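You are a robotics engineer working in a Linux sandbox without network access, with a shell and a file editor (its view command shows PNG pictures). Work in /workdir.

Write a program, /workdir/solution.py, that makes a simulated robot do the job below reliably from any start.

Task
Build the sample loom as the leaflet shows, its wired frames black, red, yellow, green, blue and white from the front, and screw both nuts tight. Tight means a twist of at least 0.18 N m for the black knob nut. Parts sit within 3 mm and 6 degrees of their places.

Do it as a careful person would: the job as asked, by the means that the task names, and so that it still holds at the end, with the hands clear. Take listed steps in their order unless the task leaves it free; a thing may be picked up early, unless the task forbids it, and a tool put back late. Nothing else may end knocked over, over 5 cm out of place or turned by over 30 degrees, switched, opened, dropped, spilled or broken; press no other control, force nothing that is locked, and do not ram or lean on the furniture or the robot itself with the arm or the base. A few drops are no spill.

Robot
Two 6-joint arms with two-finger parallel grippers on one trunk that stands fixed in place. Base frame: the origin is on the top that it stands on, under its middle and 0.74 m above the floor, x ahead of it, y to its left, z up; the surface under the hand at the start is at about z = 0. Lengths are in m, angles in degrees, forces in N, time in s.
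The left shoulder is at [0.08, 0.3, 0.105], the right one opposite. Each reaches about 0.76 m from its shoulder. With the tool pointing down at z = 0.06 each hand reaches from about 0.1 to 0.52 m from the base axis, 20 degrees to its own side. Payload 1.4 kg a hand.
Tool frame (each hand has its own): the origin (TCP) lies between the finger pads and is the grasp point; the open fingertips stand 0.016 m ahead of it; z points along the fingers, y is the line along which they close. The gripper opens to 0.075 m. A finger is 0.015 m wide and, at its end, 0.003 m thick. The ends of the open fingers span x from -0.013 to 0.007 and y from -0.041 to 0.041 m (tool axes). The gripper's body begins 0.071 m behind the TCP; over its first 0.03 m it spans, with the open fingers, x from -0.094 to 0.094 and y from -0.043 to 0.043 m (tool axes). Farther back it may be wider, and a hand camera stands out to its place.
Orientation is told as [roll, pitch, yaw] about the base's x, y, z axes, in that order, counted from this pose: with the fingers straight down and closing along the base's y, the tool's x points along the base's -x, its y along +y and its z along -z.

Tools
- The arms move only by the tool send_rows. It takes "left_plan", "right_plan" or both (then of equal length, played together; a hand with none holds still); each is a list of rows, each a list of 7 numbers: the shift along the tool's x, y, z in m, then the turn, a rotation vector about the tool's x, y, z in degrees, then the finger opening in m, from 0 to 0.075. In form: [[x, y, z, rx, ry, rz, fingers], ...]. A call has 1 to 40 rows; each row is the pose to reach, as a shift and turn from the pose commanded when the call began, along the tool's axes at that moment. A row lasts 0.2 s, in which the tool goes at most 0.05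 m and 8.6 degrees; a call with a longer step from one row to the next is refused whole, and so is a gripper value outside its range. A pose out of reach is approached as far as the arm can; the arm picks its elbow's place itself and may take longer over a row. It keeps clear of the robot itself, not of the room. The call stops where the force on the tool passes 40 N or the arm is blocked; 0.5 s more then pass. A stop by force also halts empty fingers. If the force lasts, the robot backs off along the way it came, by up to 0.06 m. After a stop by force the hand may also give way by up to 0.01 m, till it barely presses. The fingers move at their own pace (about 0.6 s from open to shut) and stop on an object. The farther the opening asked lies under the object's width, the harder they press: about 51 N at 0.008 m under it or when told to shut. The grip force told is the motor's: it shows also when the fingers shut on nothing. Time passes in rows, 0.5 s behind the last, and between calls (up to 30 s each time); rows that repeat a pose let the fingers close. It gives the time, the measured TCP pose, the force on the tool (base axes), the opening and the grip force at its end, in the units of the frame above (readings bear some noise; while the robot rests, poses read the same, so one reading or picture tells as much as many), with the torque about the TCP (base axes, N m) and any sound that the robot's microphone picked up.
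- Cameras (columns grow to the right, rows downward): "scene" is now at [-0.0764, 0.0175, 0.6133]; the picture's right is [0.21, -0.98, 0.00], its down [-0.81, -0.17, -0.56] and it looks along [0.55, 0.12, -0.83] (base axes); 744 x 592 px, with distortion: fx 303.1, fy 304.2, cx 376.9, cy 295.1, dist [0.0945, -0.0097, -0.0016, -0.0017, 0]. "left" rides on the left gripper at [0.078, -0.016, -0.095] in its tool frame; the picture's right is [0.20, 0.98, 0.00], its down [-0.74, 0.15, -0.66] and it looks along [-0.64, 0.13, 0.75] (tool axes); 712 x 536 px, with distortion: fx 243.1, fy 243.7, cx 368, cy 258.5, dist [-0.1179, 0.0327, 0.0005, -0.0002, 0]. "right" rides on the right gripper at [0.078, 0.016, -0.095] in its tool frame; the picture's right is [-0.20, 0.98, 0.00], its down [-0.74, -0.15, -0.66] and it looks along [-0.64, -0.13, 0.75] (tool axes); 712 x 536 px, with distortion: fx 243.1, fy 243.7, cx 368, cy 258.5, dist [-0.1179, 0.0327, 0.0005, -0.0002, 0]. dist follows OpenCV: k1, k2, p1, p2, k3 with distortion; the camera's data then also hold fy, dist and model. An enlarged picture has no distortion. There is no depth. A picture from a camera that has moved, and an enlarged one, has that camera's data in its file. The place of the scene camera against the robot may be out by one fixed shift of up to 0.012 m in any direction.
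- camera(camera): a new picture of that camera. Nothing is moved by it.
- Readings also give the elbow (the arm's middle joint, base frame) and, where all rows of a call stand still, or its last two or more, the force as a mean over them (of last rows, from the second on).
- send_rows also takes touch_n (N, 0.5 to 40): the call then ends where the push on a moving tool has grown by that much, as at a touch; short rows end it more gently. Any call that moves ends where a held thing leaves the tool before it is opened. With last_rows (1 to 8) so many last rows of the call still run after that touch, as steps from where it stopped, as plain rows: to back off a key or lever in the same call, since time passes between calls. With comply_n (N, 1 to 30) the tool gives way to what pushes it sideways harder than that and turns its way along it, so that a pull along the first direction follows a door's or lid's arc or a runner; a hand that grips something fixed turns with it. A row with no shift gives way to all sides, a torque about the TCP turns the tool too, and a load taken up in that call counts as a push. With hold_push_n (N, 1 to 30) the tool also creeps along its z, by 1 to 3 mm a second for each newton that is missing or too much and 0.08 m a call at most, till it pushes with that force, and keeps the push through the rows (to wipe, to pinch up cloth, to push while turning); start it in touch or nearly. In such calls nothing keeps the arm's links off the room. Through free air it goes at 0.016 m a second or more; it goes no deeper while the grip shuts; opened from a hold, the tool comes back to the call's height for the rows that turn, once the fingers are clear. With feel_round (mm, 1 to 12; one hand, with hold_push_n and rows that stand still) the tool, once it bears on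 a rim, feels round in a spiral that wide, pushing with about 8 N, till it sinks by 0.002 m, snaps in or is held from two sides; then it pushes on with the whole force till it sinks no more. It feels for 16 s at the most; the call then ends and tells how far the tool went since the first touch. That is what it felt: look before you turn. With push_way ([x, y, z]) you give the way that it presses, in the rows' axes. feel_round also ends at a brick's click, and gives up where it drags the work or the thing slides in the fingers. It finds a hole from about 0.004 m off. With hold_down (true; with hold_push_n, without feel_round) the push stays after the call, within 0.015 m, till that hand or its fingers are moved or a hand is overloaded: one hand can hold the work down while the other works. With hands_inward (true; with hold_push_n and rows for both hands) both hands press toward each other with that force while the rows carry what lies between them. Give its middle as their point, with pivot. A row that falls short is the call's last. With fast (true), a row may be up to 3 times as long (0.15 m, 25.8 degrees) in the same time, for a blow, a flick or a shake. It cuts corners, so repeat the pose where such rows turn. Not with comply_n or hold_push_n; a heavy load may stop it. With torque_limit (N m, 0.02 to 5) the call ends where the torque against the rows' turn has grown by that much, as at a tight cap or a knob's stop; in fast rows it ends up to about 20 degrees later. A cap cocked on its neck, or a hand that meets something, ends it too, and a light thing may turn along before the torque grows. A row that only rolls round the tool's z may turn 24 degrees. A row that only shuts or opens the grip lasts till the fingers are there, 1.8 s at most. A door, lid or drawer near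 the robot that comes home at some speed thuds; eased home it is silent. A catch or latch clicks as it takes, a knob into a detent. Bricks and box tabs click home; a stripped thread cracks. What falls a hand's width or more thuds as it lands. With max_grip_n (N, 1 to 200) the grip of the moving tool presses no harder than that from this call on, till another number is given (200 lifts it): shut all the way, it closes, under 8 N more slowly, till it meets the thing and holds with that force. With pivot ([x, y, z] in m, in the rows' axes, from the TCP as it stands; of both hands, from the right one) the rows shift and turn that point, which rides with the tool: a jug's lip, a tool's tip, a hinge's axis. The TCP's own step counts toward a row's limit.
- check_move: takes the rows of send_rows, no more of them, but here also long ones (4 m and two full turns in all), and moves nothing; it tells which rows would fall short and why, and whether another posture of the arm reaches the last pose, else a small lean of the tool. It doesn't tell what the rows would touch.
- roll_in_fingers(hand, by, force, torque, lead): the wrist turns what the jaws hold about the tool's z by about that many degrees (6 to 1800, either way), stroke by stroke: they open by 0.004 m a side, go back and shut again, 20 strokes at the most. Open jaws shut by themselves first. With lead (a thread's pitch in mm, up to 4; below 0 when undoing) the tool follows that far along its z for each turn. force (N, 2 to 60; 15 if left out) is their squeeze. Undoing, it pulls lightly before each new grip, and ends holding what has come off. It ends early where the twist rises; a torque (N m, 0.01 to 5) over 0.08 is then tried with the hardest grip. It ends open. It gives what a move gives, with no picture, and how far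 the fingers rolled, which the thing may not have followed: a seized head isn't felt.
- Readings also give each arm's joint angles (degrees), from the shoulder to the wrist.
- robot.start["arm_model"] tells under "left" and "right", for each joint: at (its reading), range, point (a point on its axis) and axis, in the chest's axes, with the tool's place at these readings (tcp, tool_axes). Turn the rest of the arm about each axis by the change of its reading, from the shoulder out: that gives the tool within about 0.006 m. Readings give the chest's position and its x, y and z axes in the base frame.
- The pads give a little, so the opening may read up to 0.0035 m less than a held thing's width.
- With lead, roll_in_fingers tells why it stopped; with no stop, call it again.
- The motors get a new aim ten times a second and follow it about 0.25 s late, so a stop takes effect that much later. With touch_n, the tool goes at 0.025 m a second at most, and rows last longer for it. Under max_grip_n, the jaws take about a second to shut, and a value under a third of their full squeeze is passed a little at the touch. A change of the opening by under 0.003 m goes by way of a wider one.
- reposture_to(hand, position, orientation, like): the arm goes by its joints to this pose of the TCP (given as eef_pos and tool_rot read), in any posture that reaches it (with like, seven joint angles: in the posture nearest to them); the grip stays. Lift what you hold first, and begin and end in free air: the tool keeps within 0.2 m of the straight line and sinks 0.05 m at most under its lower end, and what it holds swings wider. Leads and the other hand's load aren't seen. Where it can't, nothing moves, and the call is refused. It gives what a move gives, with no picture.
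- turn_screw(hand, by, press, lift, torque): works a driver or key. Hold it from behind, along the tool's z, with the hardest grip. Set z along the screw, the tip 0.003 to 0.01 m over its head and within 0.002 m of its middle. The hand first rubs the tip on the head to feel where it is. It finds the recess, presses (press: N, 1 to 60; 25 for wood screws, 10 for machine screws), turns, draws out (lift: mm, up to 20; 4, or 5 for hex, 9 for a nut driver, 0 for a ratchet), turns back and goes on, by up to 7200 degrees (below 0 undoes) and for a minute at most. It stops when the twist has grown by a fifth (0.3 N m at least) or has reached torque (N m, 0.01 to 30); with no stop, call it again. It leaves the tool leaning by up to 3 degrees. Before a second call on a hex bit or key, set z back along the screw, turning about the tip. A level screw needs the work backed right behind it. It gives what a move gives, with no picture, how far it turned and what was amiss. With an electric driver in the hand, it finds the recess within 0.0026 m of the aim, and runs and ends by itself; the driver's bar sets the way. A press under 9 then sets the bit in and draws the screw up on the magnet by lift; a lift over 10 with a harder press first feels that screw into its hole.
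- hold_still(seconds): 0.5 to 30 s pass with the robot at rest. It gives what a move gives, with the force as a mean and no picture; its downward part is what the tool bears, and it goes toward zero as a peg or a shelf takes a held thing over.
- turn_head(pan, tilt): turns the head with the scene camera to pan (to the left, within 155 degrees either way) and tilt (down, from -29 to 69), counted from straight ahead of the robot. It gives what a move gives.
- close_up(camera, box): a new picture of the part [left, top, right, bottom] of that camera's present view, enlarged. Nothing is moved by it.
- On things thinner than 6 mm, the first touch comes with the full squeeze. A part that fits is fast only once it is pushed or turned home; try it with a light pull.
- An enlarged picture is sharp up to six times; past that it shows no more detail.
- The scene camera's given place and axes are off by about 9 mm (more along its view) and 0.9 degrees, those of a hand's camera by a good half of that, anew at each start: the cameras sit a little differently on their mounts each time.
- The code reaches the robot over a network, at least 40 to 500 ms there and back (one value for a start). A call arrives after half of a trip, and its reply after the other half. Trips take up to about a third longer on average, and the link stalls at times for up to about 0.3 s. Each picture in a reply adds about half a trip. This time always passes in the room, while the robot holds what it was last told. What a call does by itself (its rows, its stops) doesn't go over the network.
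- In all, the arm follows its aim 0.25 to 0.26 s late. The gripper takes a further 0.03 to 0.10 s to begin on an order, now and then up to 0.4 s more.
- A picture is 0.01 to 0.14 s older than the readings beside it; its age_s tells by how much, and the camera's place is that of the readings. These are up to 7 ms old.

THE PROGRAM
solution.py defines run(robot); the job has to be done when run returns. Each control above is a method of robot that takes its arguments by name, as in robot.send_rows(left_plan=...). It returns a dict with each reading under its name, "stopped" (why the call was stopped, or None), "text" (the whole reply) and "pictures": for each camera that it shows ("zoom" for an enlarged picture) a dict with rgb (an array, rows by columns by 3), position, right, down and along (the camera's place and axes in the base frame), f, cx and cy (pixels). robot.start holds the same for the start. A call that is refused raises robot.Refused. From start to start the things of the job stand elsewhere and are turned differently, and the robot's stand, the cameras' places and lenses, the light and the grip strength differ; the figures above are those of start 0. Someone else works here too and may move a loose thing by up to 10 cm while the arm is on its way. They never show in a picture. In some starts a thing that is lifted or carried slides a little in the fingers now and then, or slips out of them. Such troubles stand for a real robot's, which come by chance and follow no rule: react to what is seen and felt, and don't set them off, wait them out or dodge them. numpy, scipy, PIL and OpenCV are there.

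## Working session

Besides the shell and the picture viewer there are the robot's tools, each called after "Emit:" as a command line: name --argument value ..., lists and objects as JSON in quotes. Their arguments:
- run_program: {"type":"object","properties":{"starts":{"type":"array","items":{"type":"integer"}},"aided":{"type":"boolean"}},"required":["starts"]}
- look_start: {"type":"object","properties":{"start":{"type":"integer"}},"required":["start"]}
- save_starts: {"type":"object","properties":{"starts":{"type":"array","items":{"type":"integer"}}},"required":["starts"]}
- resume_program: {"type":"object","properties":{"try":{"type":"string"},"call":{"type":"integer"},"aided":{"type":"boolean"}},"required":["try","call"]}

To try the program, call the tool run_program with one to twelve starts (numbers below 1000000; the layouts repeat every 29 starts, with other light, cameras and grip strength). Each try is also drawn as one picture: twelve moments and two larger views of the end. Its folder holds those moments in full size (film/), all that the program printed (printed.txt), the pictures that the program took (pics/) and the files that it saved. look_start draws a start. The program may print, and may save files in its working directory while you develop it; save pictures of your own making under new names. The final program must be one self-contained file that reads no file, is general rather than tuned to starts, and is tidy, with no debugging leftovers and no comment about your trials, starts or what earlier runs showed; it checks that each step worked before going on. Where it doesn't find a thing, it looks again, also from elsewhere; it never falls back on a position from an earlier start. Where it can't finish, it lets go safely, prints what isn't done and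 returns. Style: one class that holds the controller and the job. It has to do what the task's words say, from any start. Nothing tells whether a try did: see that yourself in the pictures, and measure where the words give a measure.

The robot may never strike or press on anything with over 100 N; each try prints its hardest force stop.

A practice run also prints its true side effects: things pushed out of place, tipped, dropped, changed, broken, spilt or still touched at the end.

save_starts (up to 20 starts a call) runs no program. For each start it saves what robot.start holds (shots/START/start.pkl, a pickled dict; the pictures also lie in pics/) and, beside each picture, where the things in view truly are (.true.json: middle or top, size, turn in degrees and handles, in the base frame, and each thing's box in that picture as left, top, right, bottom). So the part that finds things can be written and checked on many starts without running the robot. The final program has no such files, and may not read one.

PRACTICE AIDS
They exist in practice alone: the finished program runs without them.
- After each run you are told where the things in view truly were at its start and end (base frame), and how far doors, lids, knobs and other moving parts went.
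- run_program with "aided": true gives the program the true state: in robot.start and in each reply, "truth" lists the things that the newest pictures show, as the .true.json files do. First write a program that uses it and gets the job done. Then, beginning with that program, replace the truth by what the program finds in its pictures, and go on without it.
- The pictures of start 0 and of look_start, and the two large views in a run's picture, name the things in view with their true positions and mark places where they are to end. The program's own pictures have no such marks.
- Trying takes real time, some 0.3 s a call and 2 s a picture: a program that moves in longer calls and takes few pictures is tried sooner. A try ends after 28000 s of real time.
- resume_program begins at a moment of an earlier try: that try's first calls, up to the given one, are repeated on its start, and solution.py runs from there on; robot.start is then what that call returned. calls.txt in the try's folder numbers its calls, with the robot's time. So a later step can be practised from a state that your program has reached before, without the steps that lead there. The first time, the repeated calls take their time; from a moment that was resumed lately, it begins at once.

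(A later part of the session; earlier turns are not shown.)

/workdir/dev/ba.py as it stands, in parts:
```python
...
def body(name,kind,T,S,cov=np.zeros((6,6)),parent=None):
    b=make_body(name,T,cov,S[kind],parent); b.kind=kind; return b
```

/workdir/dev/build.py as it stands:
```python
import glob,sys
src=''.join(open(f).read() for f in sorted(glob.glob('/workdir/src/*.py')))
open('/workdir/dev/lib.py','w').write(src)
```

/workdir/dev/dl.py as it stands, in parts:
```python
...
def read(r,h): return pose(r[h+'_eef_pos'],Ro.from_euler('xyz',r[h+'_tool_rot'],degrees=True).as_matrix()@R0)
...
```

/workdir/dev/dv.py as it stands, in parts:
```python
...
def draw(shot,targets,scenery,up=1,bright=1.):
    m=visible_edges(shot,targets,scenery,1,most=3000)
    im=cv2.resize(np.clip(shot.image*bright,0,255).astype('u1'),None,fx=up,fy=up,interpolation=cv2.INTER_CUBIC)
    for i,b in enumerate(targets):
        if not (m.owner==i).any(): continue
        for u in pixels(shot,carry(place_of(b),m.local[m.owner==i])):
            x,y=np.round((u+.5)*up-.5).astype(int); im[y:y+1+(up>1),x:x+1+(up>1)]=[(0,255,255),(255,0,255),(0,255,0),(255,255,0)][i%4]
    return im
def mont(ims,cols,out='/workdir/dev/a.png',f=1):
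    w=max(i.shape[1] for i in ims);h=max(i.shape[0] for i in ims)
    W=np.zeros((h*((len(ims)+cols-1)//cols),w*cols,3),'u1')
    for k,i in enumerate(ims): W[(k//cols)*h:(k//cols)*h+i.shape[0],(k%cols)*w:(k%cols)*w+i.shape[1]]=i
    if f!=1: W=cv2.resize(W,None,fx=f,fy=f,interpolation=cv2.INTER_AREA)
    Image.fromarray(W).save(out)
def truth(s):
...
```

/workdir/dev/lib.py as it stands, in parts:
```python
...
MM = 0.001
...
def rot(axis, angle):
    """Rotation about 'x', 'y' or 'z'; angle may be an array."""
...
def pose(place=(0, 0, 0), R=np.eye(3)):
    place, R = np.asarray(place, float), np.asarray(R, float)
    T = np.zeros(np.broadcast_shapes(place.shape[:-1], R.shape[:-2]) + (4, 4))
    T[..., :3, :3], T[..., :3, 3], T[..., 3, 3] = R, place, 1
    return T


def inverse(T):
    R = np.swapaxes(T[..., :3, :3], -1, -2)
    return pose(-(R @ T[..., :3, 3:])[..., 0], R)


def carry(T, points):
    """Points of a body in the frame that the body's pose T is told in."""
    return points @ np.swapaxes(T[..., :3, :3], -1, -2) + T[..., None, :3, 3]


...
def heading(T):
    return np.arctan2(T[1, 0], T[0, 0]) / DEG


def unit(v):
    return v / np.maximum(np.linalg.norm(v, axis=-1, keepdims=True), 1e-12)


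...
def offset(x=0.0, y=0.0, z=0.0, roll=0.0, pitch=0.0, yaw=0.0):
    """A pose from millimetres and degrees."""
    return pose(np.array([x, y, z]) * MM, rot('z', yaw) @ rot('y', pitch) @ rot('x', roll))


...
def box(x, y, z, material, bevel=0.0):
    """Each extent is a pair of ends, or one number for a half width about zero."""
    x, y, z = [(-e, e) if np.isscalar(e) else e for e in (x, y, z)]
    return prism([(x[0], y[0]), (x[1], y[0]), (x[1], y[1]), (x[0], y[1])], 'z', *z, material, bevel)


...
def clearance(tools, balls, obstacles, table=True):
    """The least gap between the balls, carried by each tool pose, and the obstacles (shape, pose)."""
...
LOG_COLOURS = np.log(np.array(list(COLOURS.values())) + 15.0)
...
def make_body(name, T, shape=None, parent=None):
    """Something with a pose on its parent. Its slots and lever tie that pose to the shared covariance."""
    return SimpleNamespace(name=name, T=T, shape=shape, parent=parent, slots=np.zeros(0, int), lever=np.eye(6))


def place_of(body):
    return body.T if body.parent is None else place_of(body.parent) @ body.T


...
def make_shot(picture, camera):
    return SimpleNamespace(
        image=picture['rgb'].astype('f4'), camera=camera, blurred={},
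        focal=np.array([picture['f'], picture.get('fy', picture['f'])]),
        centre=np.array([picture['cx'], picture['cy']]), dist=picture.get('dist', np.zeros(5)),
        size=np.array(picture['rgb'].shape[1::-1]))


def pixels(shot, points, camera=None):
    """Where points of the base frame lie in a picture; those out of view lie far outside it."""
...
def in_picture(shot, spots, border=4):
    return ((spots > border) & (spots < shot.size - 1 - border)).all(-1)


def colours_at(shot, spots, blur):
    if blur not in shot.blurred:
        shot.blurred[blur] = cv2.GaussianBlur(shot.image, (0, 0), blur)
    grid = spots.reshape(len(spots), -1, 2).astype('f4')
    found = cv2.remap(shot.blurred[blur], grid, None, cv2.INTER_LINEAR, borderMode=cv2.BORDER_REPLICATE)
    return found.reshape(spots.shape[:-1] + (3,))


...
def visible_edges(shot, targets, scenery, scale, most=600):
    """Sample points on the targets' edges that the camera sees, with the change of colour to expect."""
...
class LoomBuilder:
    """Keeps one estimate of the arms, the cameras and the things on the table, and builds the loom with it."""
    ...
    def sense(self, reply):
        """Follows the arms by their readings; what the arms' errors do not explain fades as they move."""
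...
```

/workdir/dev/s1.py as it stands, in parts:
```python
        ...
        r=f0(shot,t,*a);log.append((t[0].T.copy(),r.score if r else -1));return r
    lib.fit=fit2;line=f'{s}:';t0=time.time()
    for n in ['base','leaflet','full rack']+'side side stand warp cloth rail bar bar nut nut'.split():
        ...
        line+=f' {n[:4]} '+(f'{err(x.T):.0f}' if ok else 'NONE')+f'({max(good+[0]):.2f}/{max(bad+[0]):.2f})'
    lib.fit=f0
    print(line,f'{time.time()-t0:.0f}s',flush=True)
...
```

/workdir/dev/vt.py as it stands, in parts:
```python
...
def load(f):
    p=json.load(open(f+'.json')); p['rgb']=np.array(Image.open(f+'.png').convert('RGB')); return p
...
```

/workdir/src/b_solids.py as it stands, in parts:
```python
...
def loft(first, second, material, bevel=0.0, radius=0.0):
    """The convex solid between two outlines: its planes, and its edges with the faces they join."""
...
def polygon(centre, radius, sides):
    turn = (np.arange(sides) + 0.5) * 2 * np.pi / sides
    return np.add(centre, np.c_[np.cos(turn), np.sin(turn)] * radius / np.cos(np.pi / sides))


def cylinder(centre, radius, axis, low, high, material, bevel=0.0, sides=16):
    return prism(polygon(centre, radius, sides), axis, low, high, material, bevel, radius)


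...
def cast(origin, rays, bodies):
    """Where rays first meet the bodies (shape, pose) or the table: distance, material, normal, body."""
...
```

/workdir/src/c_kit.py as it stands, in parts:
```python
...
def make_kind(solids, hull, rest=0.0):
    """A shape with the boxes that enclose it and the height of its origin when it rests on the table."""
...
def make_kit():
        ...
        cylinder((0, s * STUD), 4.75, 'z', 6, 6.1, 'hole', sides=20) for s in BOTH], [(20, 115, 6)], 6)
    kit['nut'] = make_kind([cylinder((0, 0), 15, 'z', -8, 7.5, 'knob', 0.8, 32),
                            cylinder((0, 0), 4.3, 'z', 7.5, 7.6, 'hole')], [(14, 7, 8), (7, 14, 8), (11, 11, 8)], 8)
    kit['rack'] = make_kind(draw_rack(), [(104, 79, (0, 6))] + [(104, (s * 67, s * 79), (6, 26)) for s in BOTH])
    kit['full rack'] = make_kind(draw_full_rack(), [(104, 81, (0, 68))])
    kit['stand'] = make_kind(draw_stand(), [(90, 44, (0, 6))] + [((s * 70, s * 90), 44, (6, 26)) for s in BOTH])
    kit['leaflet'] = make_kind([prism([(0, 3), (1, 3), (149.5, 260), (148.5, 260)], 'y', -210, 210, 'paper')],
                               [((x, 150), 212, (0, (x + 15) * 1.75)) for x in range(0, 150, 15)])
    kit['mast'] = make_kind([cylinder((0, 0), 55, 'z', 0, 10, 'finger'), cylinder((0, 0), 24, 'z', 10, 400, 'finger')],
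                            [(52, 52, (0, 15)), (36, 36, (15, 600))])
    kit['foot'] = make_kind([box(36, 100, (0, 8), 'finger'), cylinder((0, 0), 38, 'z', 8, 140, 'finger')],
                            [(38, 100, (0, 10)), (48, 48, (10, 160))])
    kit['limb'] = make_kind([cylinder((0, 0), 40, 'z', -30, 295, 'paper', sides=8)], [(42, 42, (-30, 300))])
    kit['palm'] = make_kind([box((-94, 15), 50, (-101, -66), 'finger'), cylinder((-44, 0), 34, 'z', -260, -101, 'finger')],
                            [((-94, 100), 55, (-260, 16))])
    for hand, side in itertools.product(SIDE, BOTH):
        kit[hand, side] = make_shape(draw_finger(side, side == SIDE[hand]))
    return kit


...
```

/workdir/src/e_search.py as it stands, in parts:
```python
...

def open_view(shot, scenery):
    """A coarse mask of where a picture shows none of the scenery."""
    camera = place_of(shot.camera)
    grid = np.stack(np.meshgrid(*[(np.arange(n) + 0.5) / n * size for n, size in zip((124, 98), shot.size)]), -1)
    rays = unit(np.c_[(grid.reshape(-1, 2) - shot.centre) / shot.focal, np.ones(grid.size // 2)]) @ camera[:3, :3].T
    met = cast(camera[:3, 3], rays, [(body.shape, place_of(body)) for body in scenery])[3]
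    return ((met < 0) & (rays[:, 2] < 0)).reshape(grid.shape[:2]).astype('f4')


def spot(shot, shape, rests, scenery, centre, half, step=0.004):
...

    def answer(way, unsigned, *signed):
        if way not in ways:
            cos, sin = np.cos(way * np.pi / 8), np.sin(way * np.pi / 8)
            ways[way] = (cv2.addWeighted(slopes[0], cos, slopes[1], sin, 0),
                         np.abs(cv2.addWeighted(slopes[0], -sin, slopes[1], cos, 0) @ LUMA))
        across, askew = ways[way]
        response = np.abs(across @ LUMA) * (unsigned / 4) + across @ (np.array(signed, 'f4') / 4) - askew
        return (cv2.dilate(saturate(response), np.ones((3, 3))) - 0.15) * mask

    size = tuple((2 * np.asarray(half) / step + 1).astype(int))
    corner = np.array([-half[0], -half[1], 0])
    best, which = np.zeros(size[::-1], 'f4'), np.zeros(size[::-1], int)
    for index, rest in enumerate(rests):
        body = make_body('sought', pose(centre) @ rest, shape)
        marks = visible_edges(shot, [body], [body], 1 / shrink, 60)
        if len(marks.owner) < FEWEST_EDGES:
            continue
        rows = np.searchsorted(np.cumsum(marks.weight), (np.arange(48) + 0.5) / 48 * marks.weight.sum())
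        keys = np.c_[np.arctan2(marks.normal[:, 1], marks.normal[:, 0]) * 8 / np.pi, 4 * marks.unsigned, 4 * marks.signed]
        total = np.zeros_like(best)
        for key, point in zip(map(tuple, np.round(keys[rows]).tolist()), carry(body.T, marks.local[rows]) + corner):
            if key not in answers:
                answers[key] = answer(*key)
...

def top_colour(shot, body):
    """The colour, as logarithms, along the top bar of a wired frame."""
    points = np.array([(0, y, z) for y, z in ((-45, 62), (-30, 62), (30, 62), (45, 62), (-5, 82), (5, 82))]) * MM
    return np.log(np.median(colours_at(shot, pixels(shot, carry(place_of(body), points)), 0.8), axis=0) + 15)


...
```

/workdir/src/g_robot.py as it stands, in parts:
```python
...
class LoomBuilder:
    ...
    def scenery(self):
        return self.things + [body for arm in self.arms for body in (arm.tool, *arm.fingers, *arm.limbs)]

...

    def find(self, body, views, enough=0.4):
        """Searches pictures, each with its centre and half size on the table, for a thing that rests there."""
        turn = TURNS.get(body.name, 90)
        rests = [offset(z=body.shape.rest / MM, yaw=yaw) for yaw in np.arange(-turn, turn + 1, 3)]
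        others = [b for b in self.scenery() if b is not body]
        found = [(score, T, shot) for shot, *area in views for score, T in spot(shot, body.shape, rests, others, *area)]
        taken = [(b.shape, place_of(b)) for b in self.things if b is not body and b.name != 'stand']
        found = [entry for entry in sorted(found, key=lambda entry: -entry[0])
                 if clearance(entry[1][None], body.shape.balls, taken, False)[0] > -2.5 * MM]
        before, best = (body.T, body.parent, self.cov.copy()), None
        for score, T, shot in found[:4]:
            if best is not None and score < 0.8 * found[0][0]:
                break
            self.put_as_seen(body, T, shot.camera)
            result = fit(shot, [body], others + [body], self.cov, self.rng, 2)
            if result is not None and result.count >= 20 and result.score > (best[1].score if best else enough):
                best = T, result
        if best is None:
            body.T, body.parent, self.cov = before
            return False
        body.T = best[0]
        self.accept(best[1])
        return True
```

```bash
cd /workdir; python - <<'E'
p='src/e_search.py';s=open(p).read()
a=s.index('def open_view');b=s.index('    def answer(')
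s=s[:a]+'''def projection(shot):
    """The matrix that takes points of the base frame into an undistorted picture."""
    return np.vstack([np.c_[np.diag(shot.focal), shot.centre], [0, 0, 1]]) @ inverse(place_of(shot.camera))[:3]


def overhead(shot, scenery, points, pitch):
    """The picture as if the camera looked straight down, and a mask of where it shows none of the scenery."""
    eye = place_of(shot.camera)[:3, 3]
    flat = (points - eye)[:, :2] * [1, -1] * eye[2] / np.maximum(eye[2] - points[:, 2:], 0.4 * eye[2]) / pitch
    view = SimpleNamespace(camera=make_body('overhead', pose(eye, rot('x', 180))), blurred={}, dist=np.zeros(5),
                           focal=np.full(2, eye[2] / pitch), centre=8 - flat.min(0), size=np.ptp(flat, axis=0).astype(int) + 16)
    warp = projection(shot)[:, :3] @ np.linalg.inv(projection(view)[:, :3])
    blur = max(0.5, 0.4 * shot.focal[0] * pitch / np.linalg.norm(points.mean(0) - eye))
    view.image = cv2.warpPerspective(cv2.GaussianBlur(shot.image, (0, 0), blur), warp, tuple(view.size),
                                     flags=cv2.INTER_LINEAR | cv2.WARP_INVERSE_MAP, borderMode=cv2.BORDER_REPLICATE)
    grid = np.stack(np.meshgrid(*[(np.arange(size // 4) + 0.5) * size / (size // 4) for size in view.size]), -1)
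    rays = unit(np.c_[(grid.reshape(-1, 2) - view.centre) / view.focal * [1, -1], -np.ones(grid.size // 2)])
    clear = (cast(eye, rays, [(b.shape, place_of(b)) for b in scenery])[3] < 0) & in_picture(shot, pixels(shot, eye + rays))
    return view, cv2.resize(clear.reshape(grid.shape[:2]).astype('f4'), tuple(view.size))


def spot(shot, shape, rests, scenery, centre, half, step=0.004):
    """Lays a shape's outline on an undistorted picture, in each way of resting, at each place of a grid.

    Returns the best poses round the centre with their scores, the best first.
    """
    reach = carry(np.array(rests), shape.corners).reshape(-1, 3)
    reach = np.array([reach.min(0), reach.max(0)]) + np.outer((-1, 1), [*half, 0])
    view, mask = overhead(shot, scenery, centre + np.array(list(itertools.product(*reach.T))), 0.45 * step)
    levels = np.log(cv2.GaussianBlur(view.image, (0, 0), 0.6) + 15)
    slopes = [cv2.Sobel(levels, -1, *way, scale=0.3) for way in ((1, 0), (0, 1))]
    project, ways, answers = projection(view), {}, {}

'''+s[b:]
s=s.replace("visible_edges(shot, [body], [body], 1 / shrink, 60)","visible_edges(view, [body], [body], 0.7, 60)")
s=s.replace('''def top_colour(''','''def colour_misfit(shot, body, scenery, rng):
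    """How far a thing's hue, taken against the table's, is from its drawing's."""
    eye, T = place_of(shot.camera)[:3, 3], place_of(body)
    near = rng.uniform(body.shape.low, body.shape.high, (300, 3))
    points = carry(T, np.vstack([near, near + rng.normal(0, 0.05, near.shape)]))
    points = points[in_picture(shot, pixels(shot, points))]
    _, material, _, met = cast(eye, unit(points - eye), [(b.shape, place_of(b)) for b in [body] + scenery])
    if min((met == 0).sum(), (met < 0).sum()) < 10:
        return 0.0
    excess = np.log(colours_at(shot, pixels(shot, points), 0.8) + 15) - LOG_COLOURS[material]
    return np.std(np.median(excess[met == 0], axis=0) - np.median(excess[met < 0], axis=0))


def top_colour(''')
open(p,'w').write(s)
p='src/g_robot.py';s=open(p).read()
s=s.replace('''            if result is not None and result.count >= 20 and result.score > (best[1].score if best else enough):
                best = T, result
''','''            if result is not None and result.count >= 20:
                result.score -= 2 * max(0, colour_misfit(shot, body, others, self.rng) - 0.12) * (body.name in ('cloth', 'warp'))
                if result.score > (best[1].score if best else enough):
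                    best = T, result
''').replace("enough=0.4)","enough=0.45)")
open(p,'w').write(s)
p='dev/s1.py';s=open(p).read()
s=s.replace("    lib.fit=fit2;","    c0=lib.colour_misfit\n    def c2(*a):\n        global line\n        v=c0(*a)\n        if a[1].name in('cloth','warp'): line+=f' [{v:.2f}]'\n        return v\n    lib.colour_misfit=c2;lib.fit=fit2;").replace("    lib.fit=f0","    lib.fit=f0;lib.colour_misfit=c0")
open(p,'w').write(s)
E
python dev/build.py; cd dev; (python s1.py 30 32 35 37 41 > /tmp/o1 &  python s1.py 42 45 47 51 53 > /tmp/o2; wait); cat /tmp/o1 /tmp/o2
```

```text
30: base 9(0.71/0.00) leaf 10(0.93/0.47) ywbrgb full 8(0.73/0.00) side 11(0.73/0.28) side 13(0.62/0.25) stan NONE(0.00/0.26) [0.04] warp 10(0.67/0.00) [0.02] [0.02] clot 10(0.58/0.00) rail 45(0.00/0.57) bar 10(0.80/0.00) bar 13(0.84/0.29) nut 10(0.76/0.00) nut 11(0.65/0.00) 24s
32: base 3(0.75/0.00) leaf 2(0.92/0.00) ywbrgb full 2(0.66/0.50) side 2(0.73/0.00) side 2(0.70/0.23) stan NONE(0.00/0.19) [0.03] warp 4(0.65/0.00) [0.01] [0.06] [0.07] clot 4(0.52/0.24) rail 3(0.73/0.00) bar 4(0.78/0.00) bar 4(0.72/0.00) nut 5(0.71/0.00) nut 4(0.68/0.00) 24s
35: base 27(0.69/0.44) leaf 27(0.90/0.00) ywbrgb full 25(0.58/0.44) side 29(0.26/0.69) side NONE(0.00/0.30) stan NONE(0.00/0.31) [0.07] warp 24(0.73/0.00) [0.04] [0.02] [0.05] [0.04] clot NONE(0.00/0.27) rail 28(0.68/0.00) bar 28(0.78/0.00) bar 24(0.74/0.29) nut 31(0.75/0.65) nut 30(0.00/0.65) 25s
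37: base 2(0.70/0.00) leaf 61(0.00/0.91) ywbrgb full 2(0.63/0.48) side 1(0.71/0.24) side 3(0.65/0.00) stan NONE(0.00/0.18) [0.04] warp 1(0.70/0.00) [0.02] clot 2(0.67/0.00) rail 1(0.80/0.00) bar 2(0.74/0.00) bar 2(0.71/0.00) nut 2(0.77/0.00) nut 1(0.69/0.00) 23s
41: base 3(0.74/0.00) leaf 7(0.92/0.00) ywbrgb full 2(0.66/0.00) side 7(0.72/0.25) side 6(0.65/0.21) stan NONE(0.00/0.19) [0.02] warp 2(0.68/0.00) [0.09] [0.05] [0.06] [0.06] clot NONE(0.00/0.24) rail 5(0.78/0.00) bar 5(0.75/0.00) bar 5(0.73/0.00) nut 5(0.73/0.00) nut 6(0.70/0.00) 23s
42: base 10(0.67/0.00) leaf 9(0.92/0.00) ywbrgb full 11(0.54/0.44) side 7(0.72/0.00) side NONE(0.24/0.21) stan NONE(0.00/0.18) [0.06] [0.26] warp 12(0.64/0.26) [0.05] [0.02] [0.06] [0.05] clot NONE(0.00/0.27) rail 9(0.75/0.25) bar 9(0.75/0.35) bar 8(0.75/0.35) nut 10(0.74/0.00) nut 10(0.71/0.00) 23s
45: base 8(0.74/0.00) leaf 18(0.93/0.00) ywbrgb full 8(0.66/0.48) side 7(0.69/0.27) side 8(0.69/0.00) stan NONE(0.00/0.19) [0.25] [0.21] [0.16] [0.01] warp 4(0.58/0.44) [0.02] clot 5(0.62/0.00) rail 8(0.76/0.00) bar 6(0.75/0.00) bar 8(0.72/0.29) nut 9(0.76/0.00) nut 8(0.68/0.00) 24s
47: base 11(0.77/0.00) leaf 7(0.89/0.00) ywbrgb full 13(0.69/0.00) side 10(0.70/0.00) side 10(0.68/0.00) stan NONE(0.00/0.23) [0.02] warp 12(0.69/0.00) [0.03] [0.02] clot 11(0.59/0.00) rail 11(0.82/0.00) bar 10(0.81/0.00) bar 10(0.77/0.00) nut 11(0.69/0.00) nut 11(0.61/0.00) 24s
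51: base 18(0.73/0.00) leaf 21(0.89/0.00) ywbrgb full 15(0.67/0.52) side 19(0.72/0.00) side 19(0.67/0.30) stan 19(0.55/0.21) [0.04] [0.28] warp 15(0.60/0.51) [0.02] clot 15(0.65/0.00) rail 18(0.72/0.00) bar 18(0.82/0.00) bar 18(0.76/0.00) nut 18(0.71/0.00) nut 17(0.65/0.00) 22s
53: base 13(0.68/0.00) leaf 101(0.00/0.91) ywbrgb full 13(0.67/0.49) side NONE(0.30/0.29) side NONE(0.31/0.29) stan NONE(0.35/0.28) [0.05] warp 13(0.70/0.00) [0.01] clot 13(0.51/0.00) rail 12(0.78/0.31) bar 11(0.83/0.36) bar NONE(0.00/0.36) nut 12(0.71/0.00) nut NONE(0.46/0.36) 23s
```

```bash
cd /workdir/dev; cat > s2.py <<'E'
from dv import *
class R: pass
ims=[]
for s,k,n in((41,0,'cloth'),(42,0,'cloth'),(53,2,'side')):
    o=pickle.load(open(f'/workdir/runs/011_start{s}/out.pkl','rb'));r=R();r.start=o['start'];b=LoomBuilder(r);th=truth(s)
    b.sense(o['views'][0][1])
    views=[(make_shot(v[2]['pictures']['zoom'],b.head),np.array([.36,y,0]),(.33,.2)) for v,y in zip(o['views'][1:4],(-.2,.17,.54))]
    sh,c,h=views[k];X=[T for kk,T in th if kk==n][-1];shape=b.kit[n]
    f=spot(sh,shape,[offset(z=shape.rest/MM,yaw=y) for y in range(-90,90,3)],b.scenery(),c,h)
    taken=[(x.shape,place_of(x)) for x in b.things]
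    print(s,X[:2,3],heading(X),[(round(float(a),2),*T[:2,3].round(3).tolist(),round(heading(T)),round(float(clearance(T[None],shape.balls,taken,False)[0]),3)) for a,T in f[:5]])
    ims.append(draw(sh,[x for x in b.scenery() if x.name!='finger'],b.scenery()))
mont(ims,3)
E
python s2.py
```

```text
41 [ 0.13 -0.04] 148.0 [(0.52, 0.27, -0.132, 12, 1.0), (0.46, 0.406, -0.092, 0, 1.0), (0.46, 0.498, -0.028, -3, 1.0), (0.43, 0.47, -0.064, -33, 1.0), (0.43, 0.514, -0.12, -15, 1.0)]
42 [ 0.13 -0.1 ] -135.99999999999997 [(0.45, 0.41, -0.104, 0, 1.0), (0.43, 0.382, -0.084, -15, 1.0), (0.43, 0.534, -0.108, 0, 1.0), (0.42, 0.374, -0.1, -3, 1.0), (0.41, 0.514, -0.084, 0, 1.0)]
53 [0.35 0.67] 0.0 [(0.49, 0.358, 0.672, 63, 1.0), (0.45, 0.378, 0.72, 57, 1.0), (0.43, 0.39, 0.668, 60, 1.0), (0.42, 0.386, 0.736, 57, 1.0), (0.4, 0.382, 0.64, 75, 1.0)]
```

View /workdir/dev/a.png

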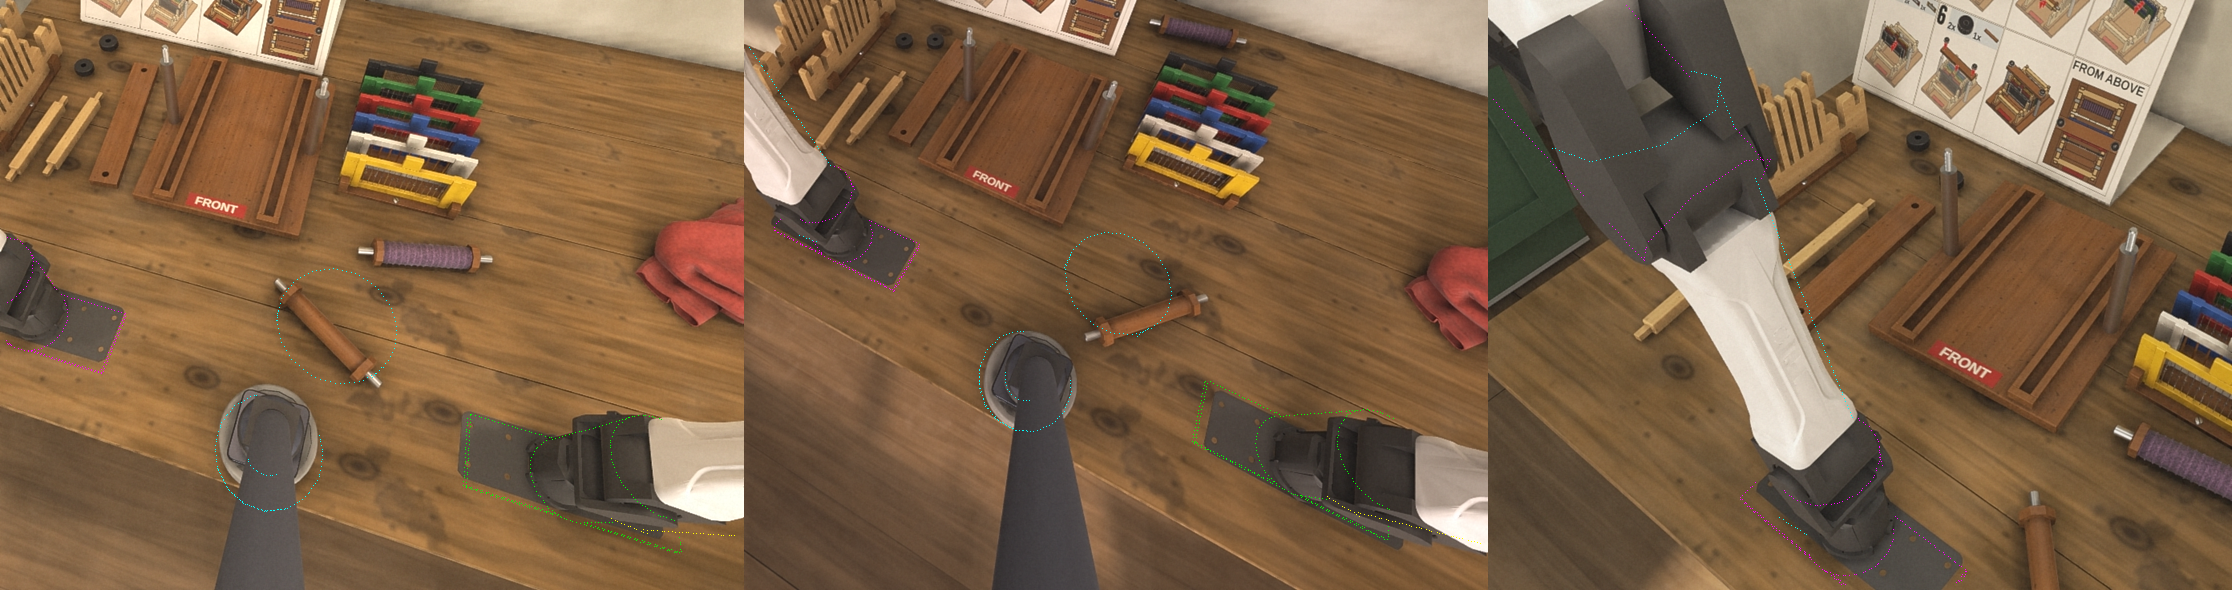

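```bash
cd /workdir; python - <<'E'
p='src/c_kit.py';s=open(p).read()
a=s.index("    kit['mast'] =");b=s.index("    kit['foot']")
s=s[:a]+'''    pole = [np.insert(polygon((x, 0), 22, 8), 2, z, axis=1) * MM for x, z in ((0, 10), (-100, 450))]
    kit['mast'] = make_kind([cylinder((0, 0), 52, 'z', 0, 10, 'finger'), loft(*pole, 'finger')],
                            [(48, 48, (0, 12)), (34, 34, (12, 70)), ((-70, 16), 28, (70, 200)), ((-140, -12), 28, (200, 600))])
'''+s[b:]
s=s.replace("""    kit['limb'] = make_kind([cylinder((0, 0), 40, 'z', -30, 295, 'paper', sides=8)], [(42, 42, (-30, 300))])
""","""    kit['limb'] = make_kind([cylinder((0, 0), 38, 'z', -30, 215, 'paper', sides=8), box(50, 58, (215, 335), 'finger')],
                            [(42, 42, (-30, 215)), (55, 60, (215, 335))])
""")
open(p,'w').write(s)
E
python dev/build.py; cd dev; (python s1.py 35 41 > /tmp/o1 &  python s1.py 42 53 > /tmp/o2; wait); cat /tmp/o1 /tmp/o2
```

```text
35: base 27(0.69/0.44) leaf 27(0.90/0.00) ywbrgb full 25(0.58/0.44) side 29(0.26/0.69) side NONE(0.00/0.24) stan NONE(0.00/0.24) [0.04] warp 24(0.72/0.00) [0.03] [0.01] [0.04] clot 21(0.58/0.29) rail 27(0.69/0.00) bar 27(0.78/0.00) bar 23(0.74/0.00) nut 30(0.75/0.00) nut 30(0.65/0.00) 25s
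41: base 3(0.74/0.00) leaf 7(0.92/0.00) ywbrgb full 2(0.66/0.00) side 7(0.72/0.25) side 6(0.64/0.00) stan NONE(0.00/0.18) [0.02] [0.29] warp 2(0.68/0.36) [0.01] [0.02] clot 3(0.47/0.00) rail 4(0.78/0.00) bar 5(0.75/0.00) bar 4(0.73/0.00) nut 4(0.73/0.00) nut 5(0.70/0.00) 24s
42: base 10(0.67/0.00) leaf 9(0.92/0.00) ywbrgb full 11(0.54/0.44) side 7(0.72/0.00) side NONE(0.26/0.21) stan NONE(0.00/0.25) [0.07] [0.19] warp 12(0.64/0.26) [0.01] [0.06] [0.04] [0.05] clot 10(0.59/0.28) rail 9(0.76/0.51) bar 9(0.75/0.35) bar 9(0.72/0.34) nut 10(0.74/0.00) nut 11(0.70/0.00) 24s
53: base 13(0.68/0.00) leaf 101(0.00/0.91) ywbrgb full 13(0.67/0.49) side NONE(0.06/0.23) side NONE(0.28/0.23) stan NONE(0.00/0.20) [0.04] warp 13(0.70/0.00) [0.01] clot 13(0.51/0.00) rail 12(0.78/0.00) bar 11(0.80/0.24) bar 8(0.66/0.30) nut 12(0.71/0.00) nut NONE(0.32/0.34) 24s
```

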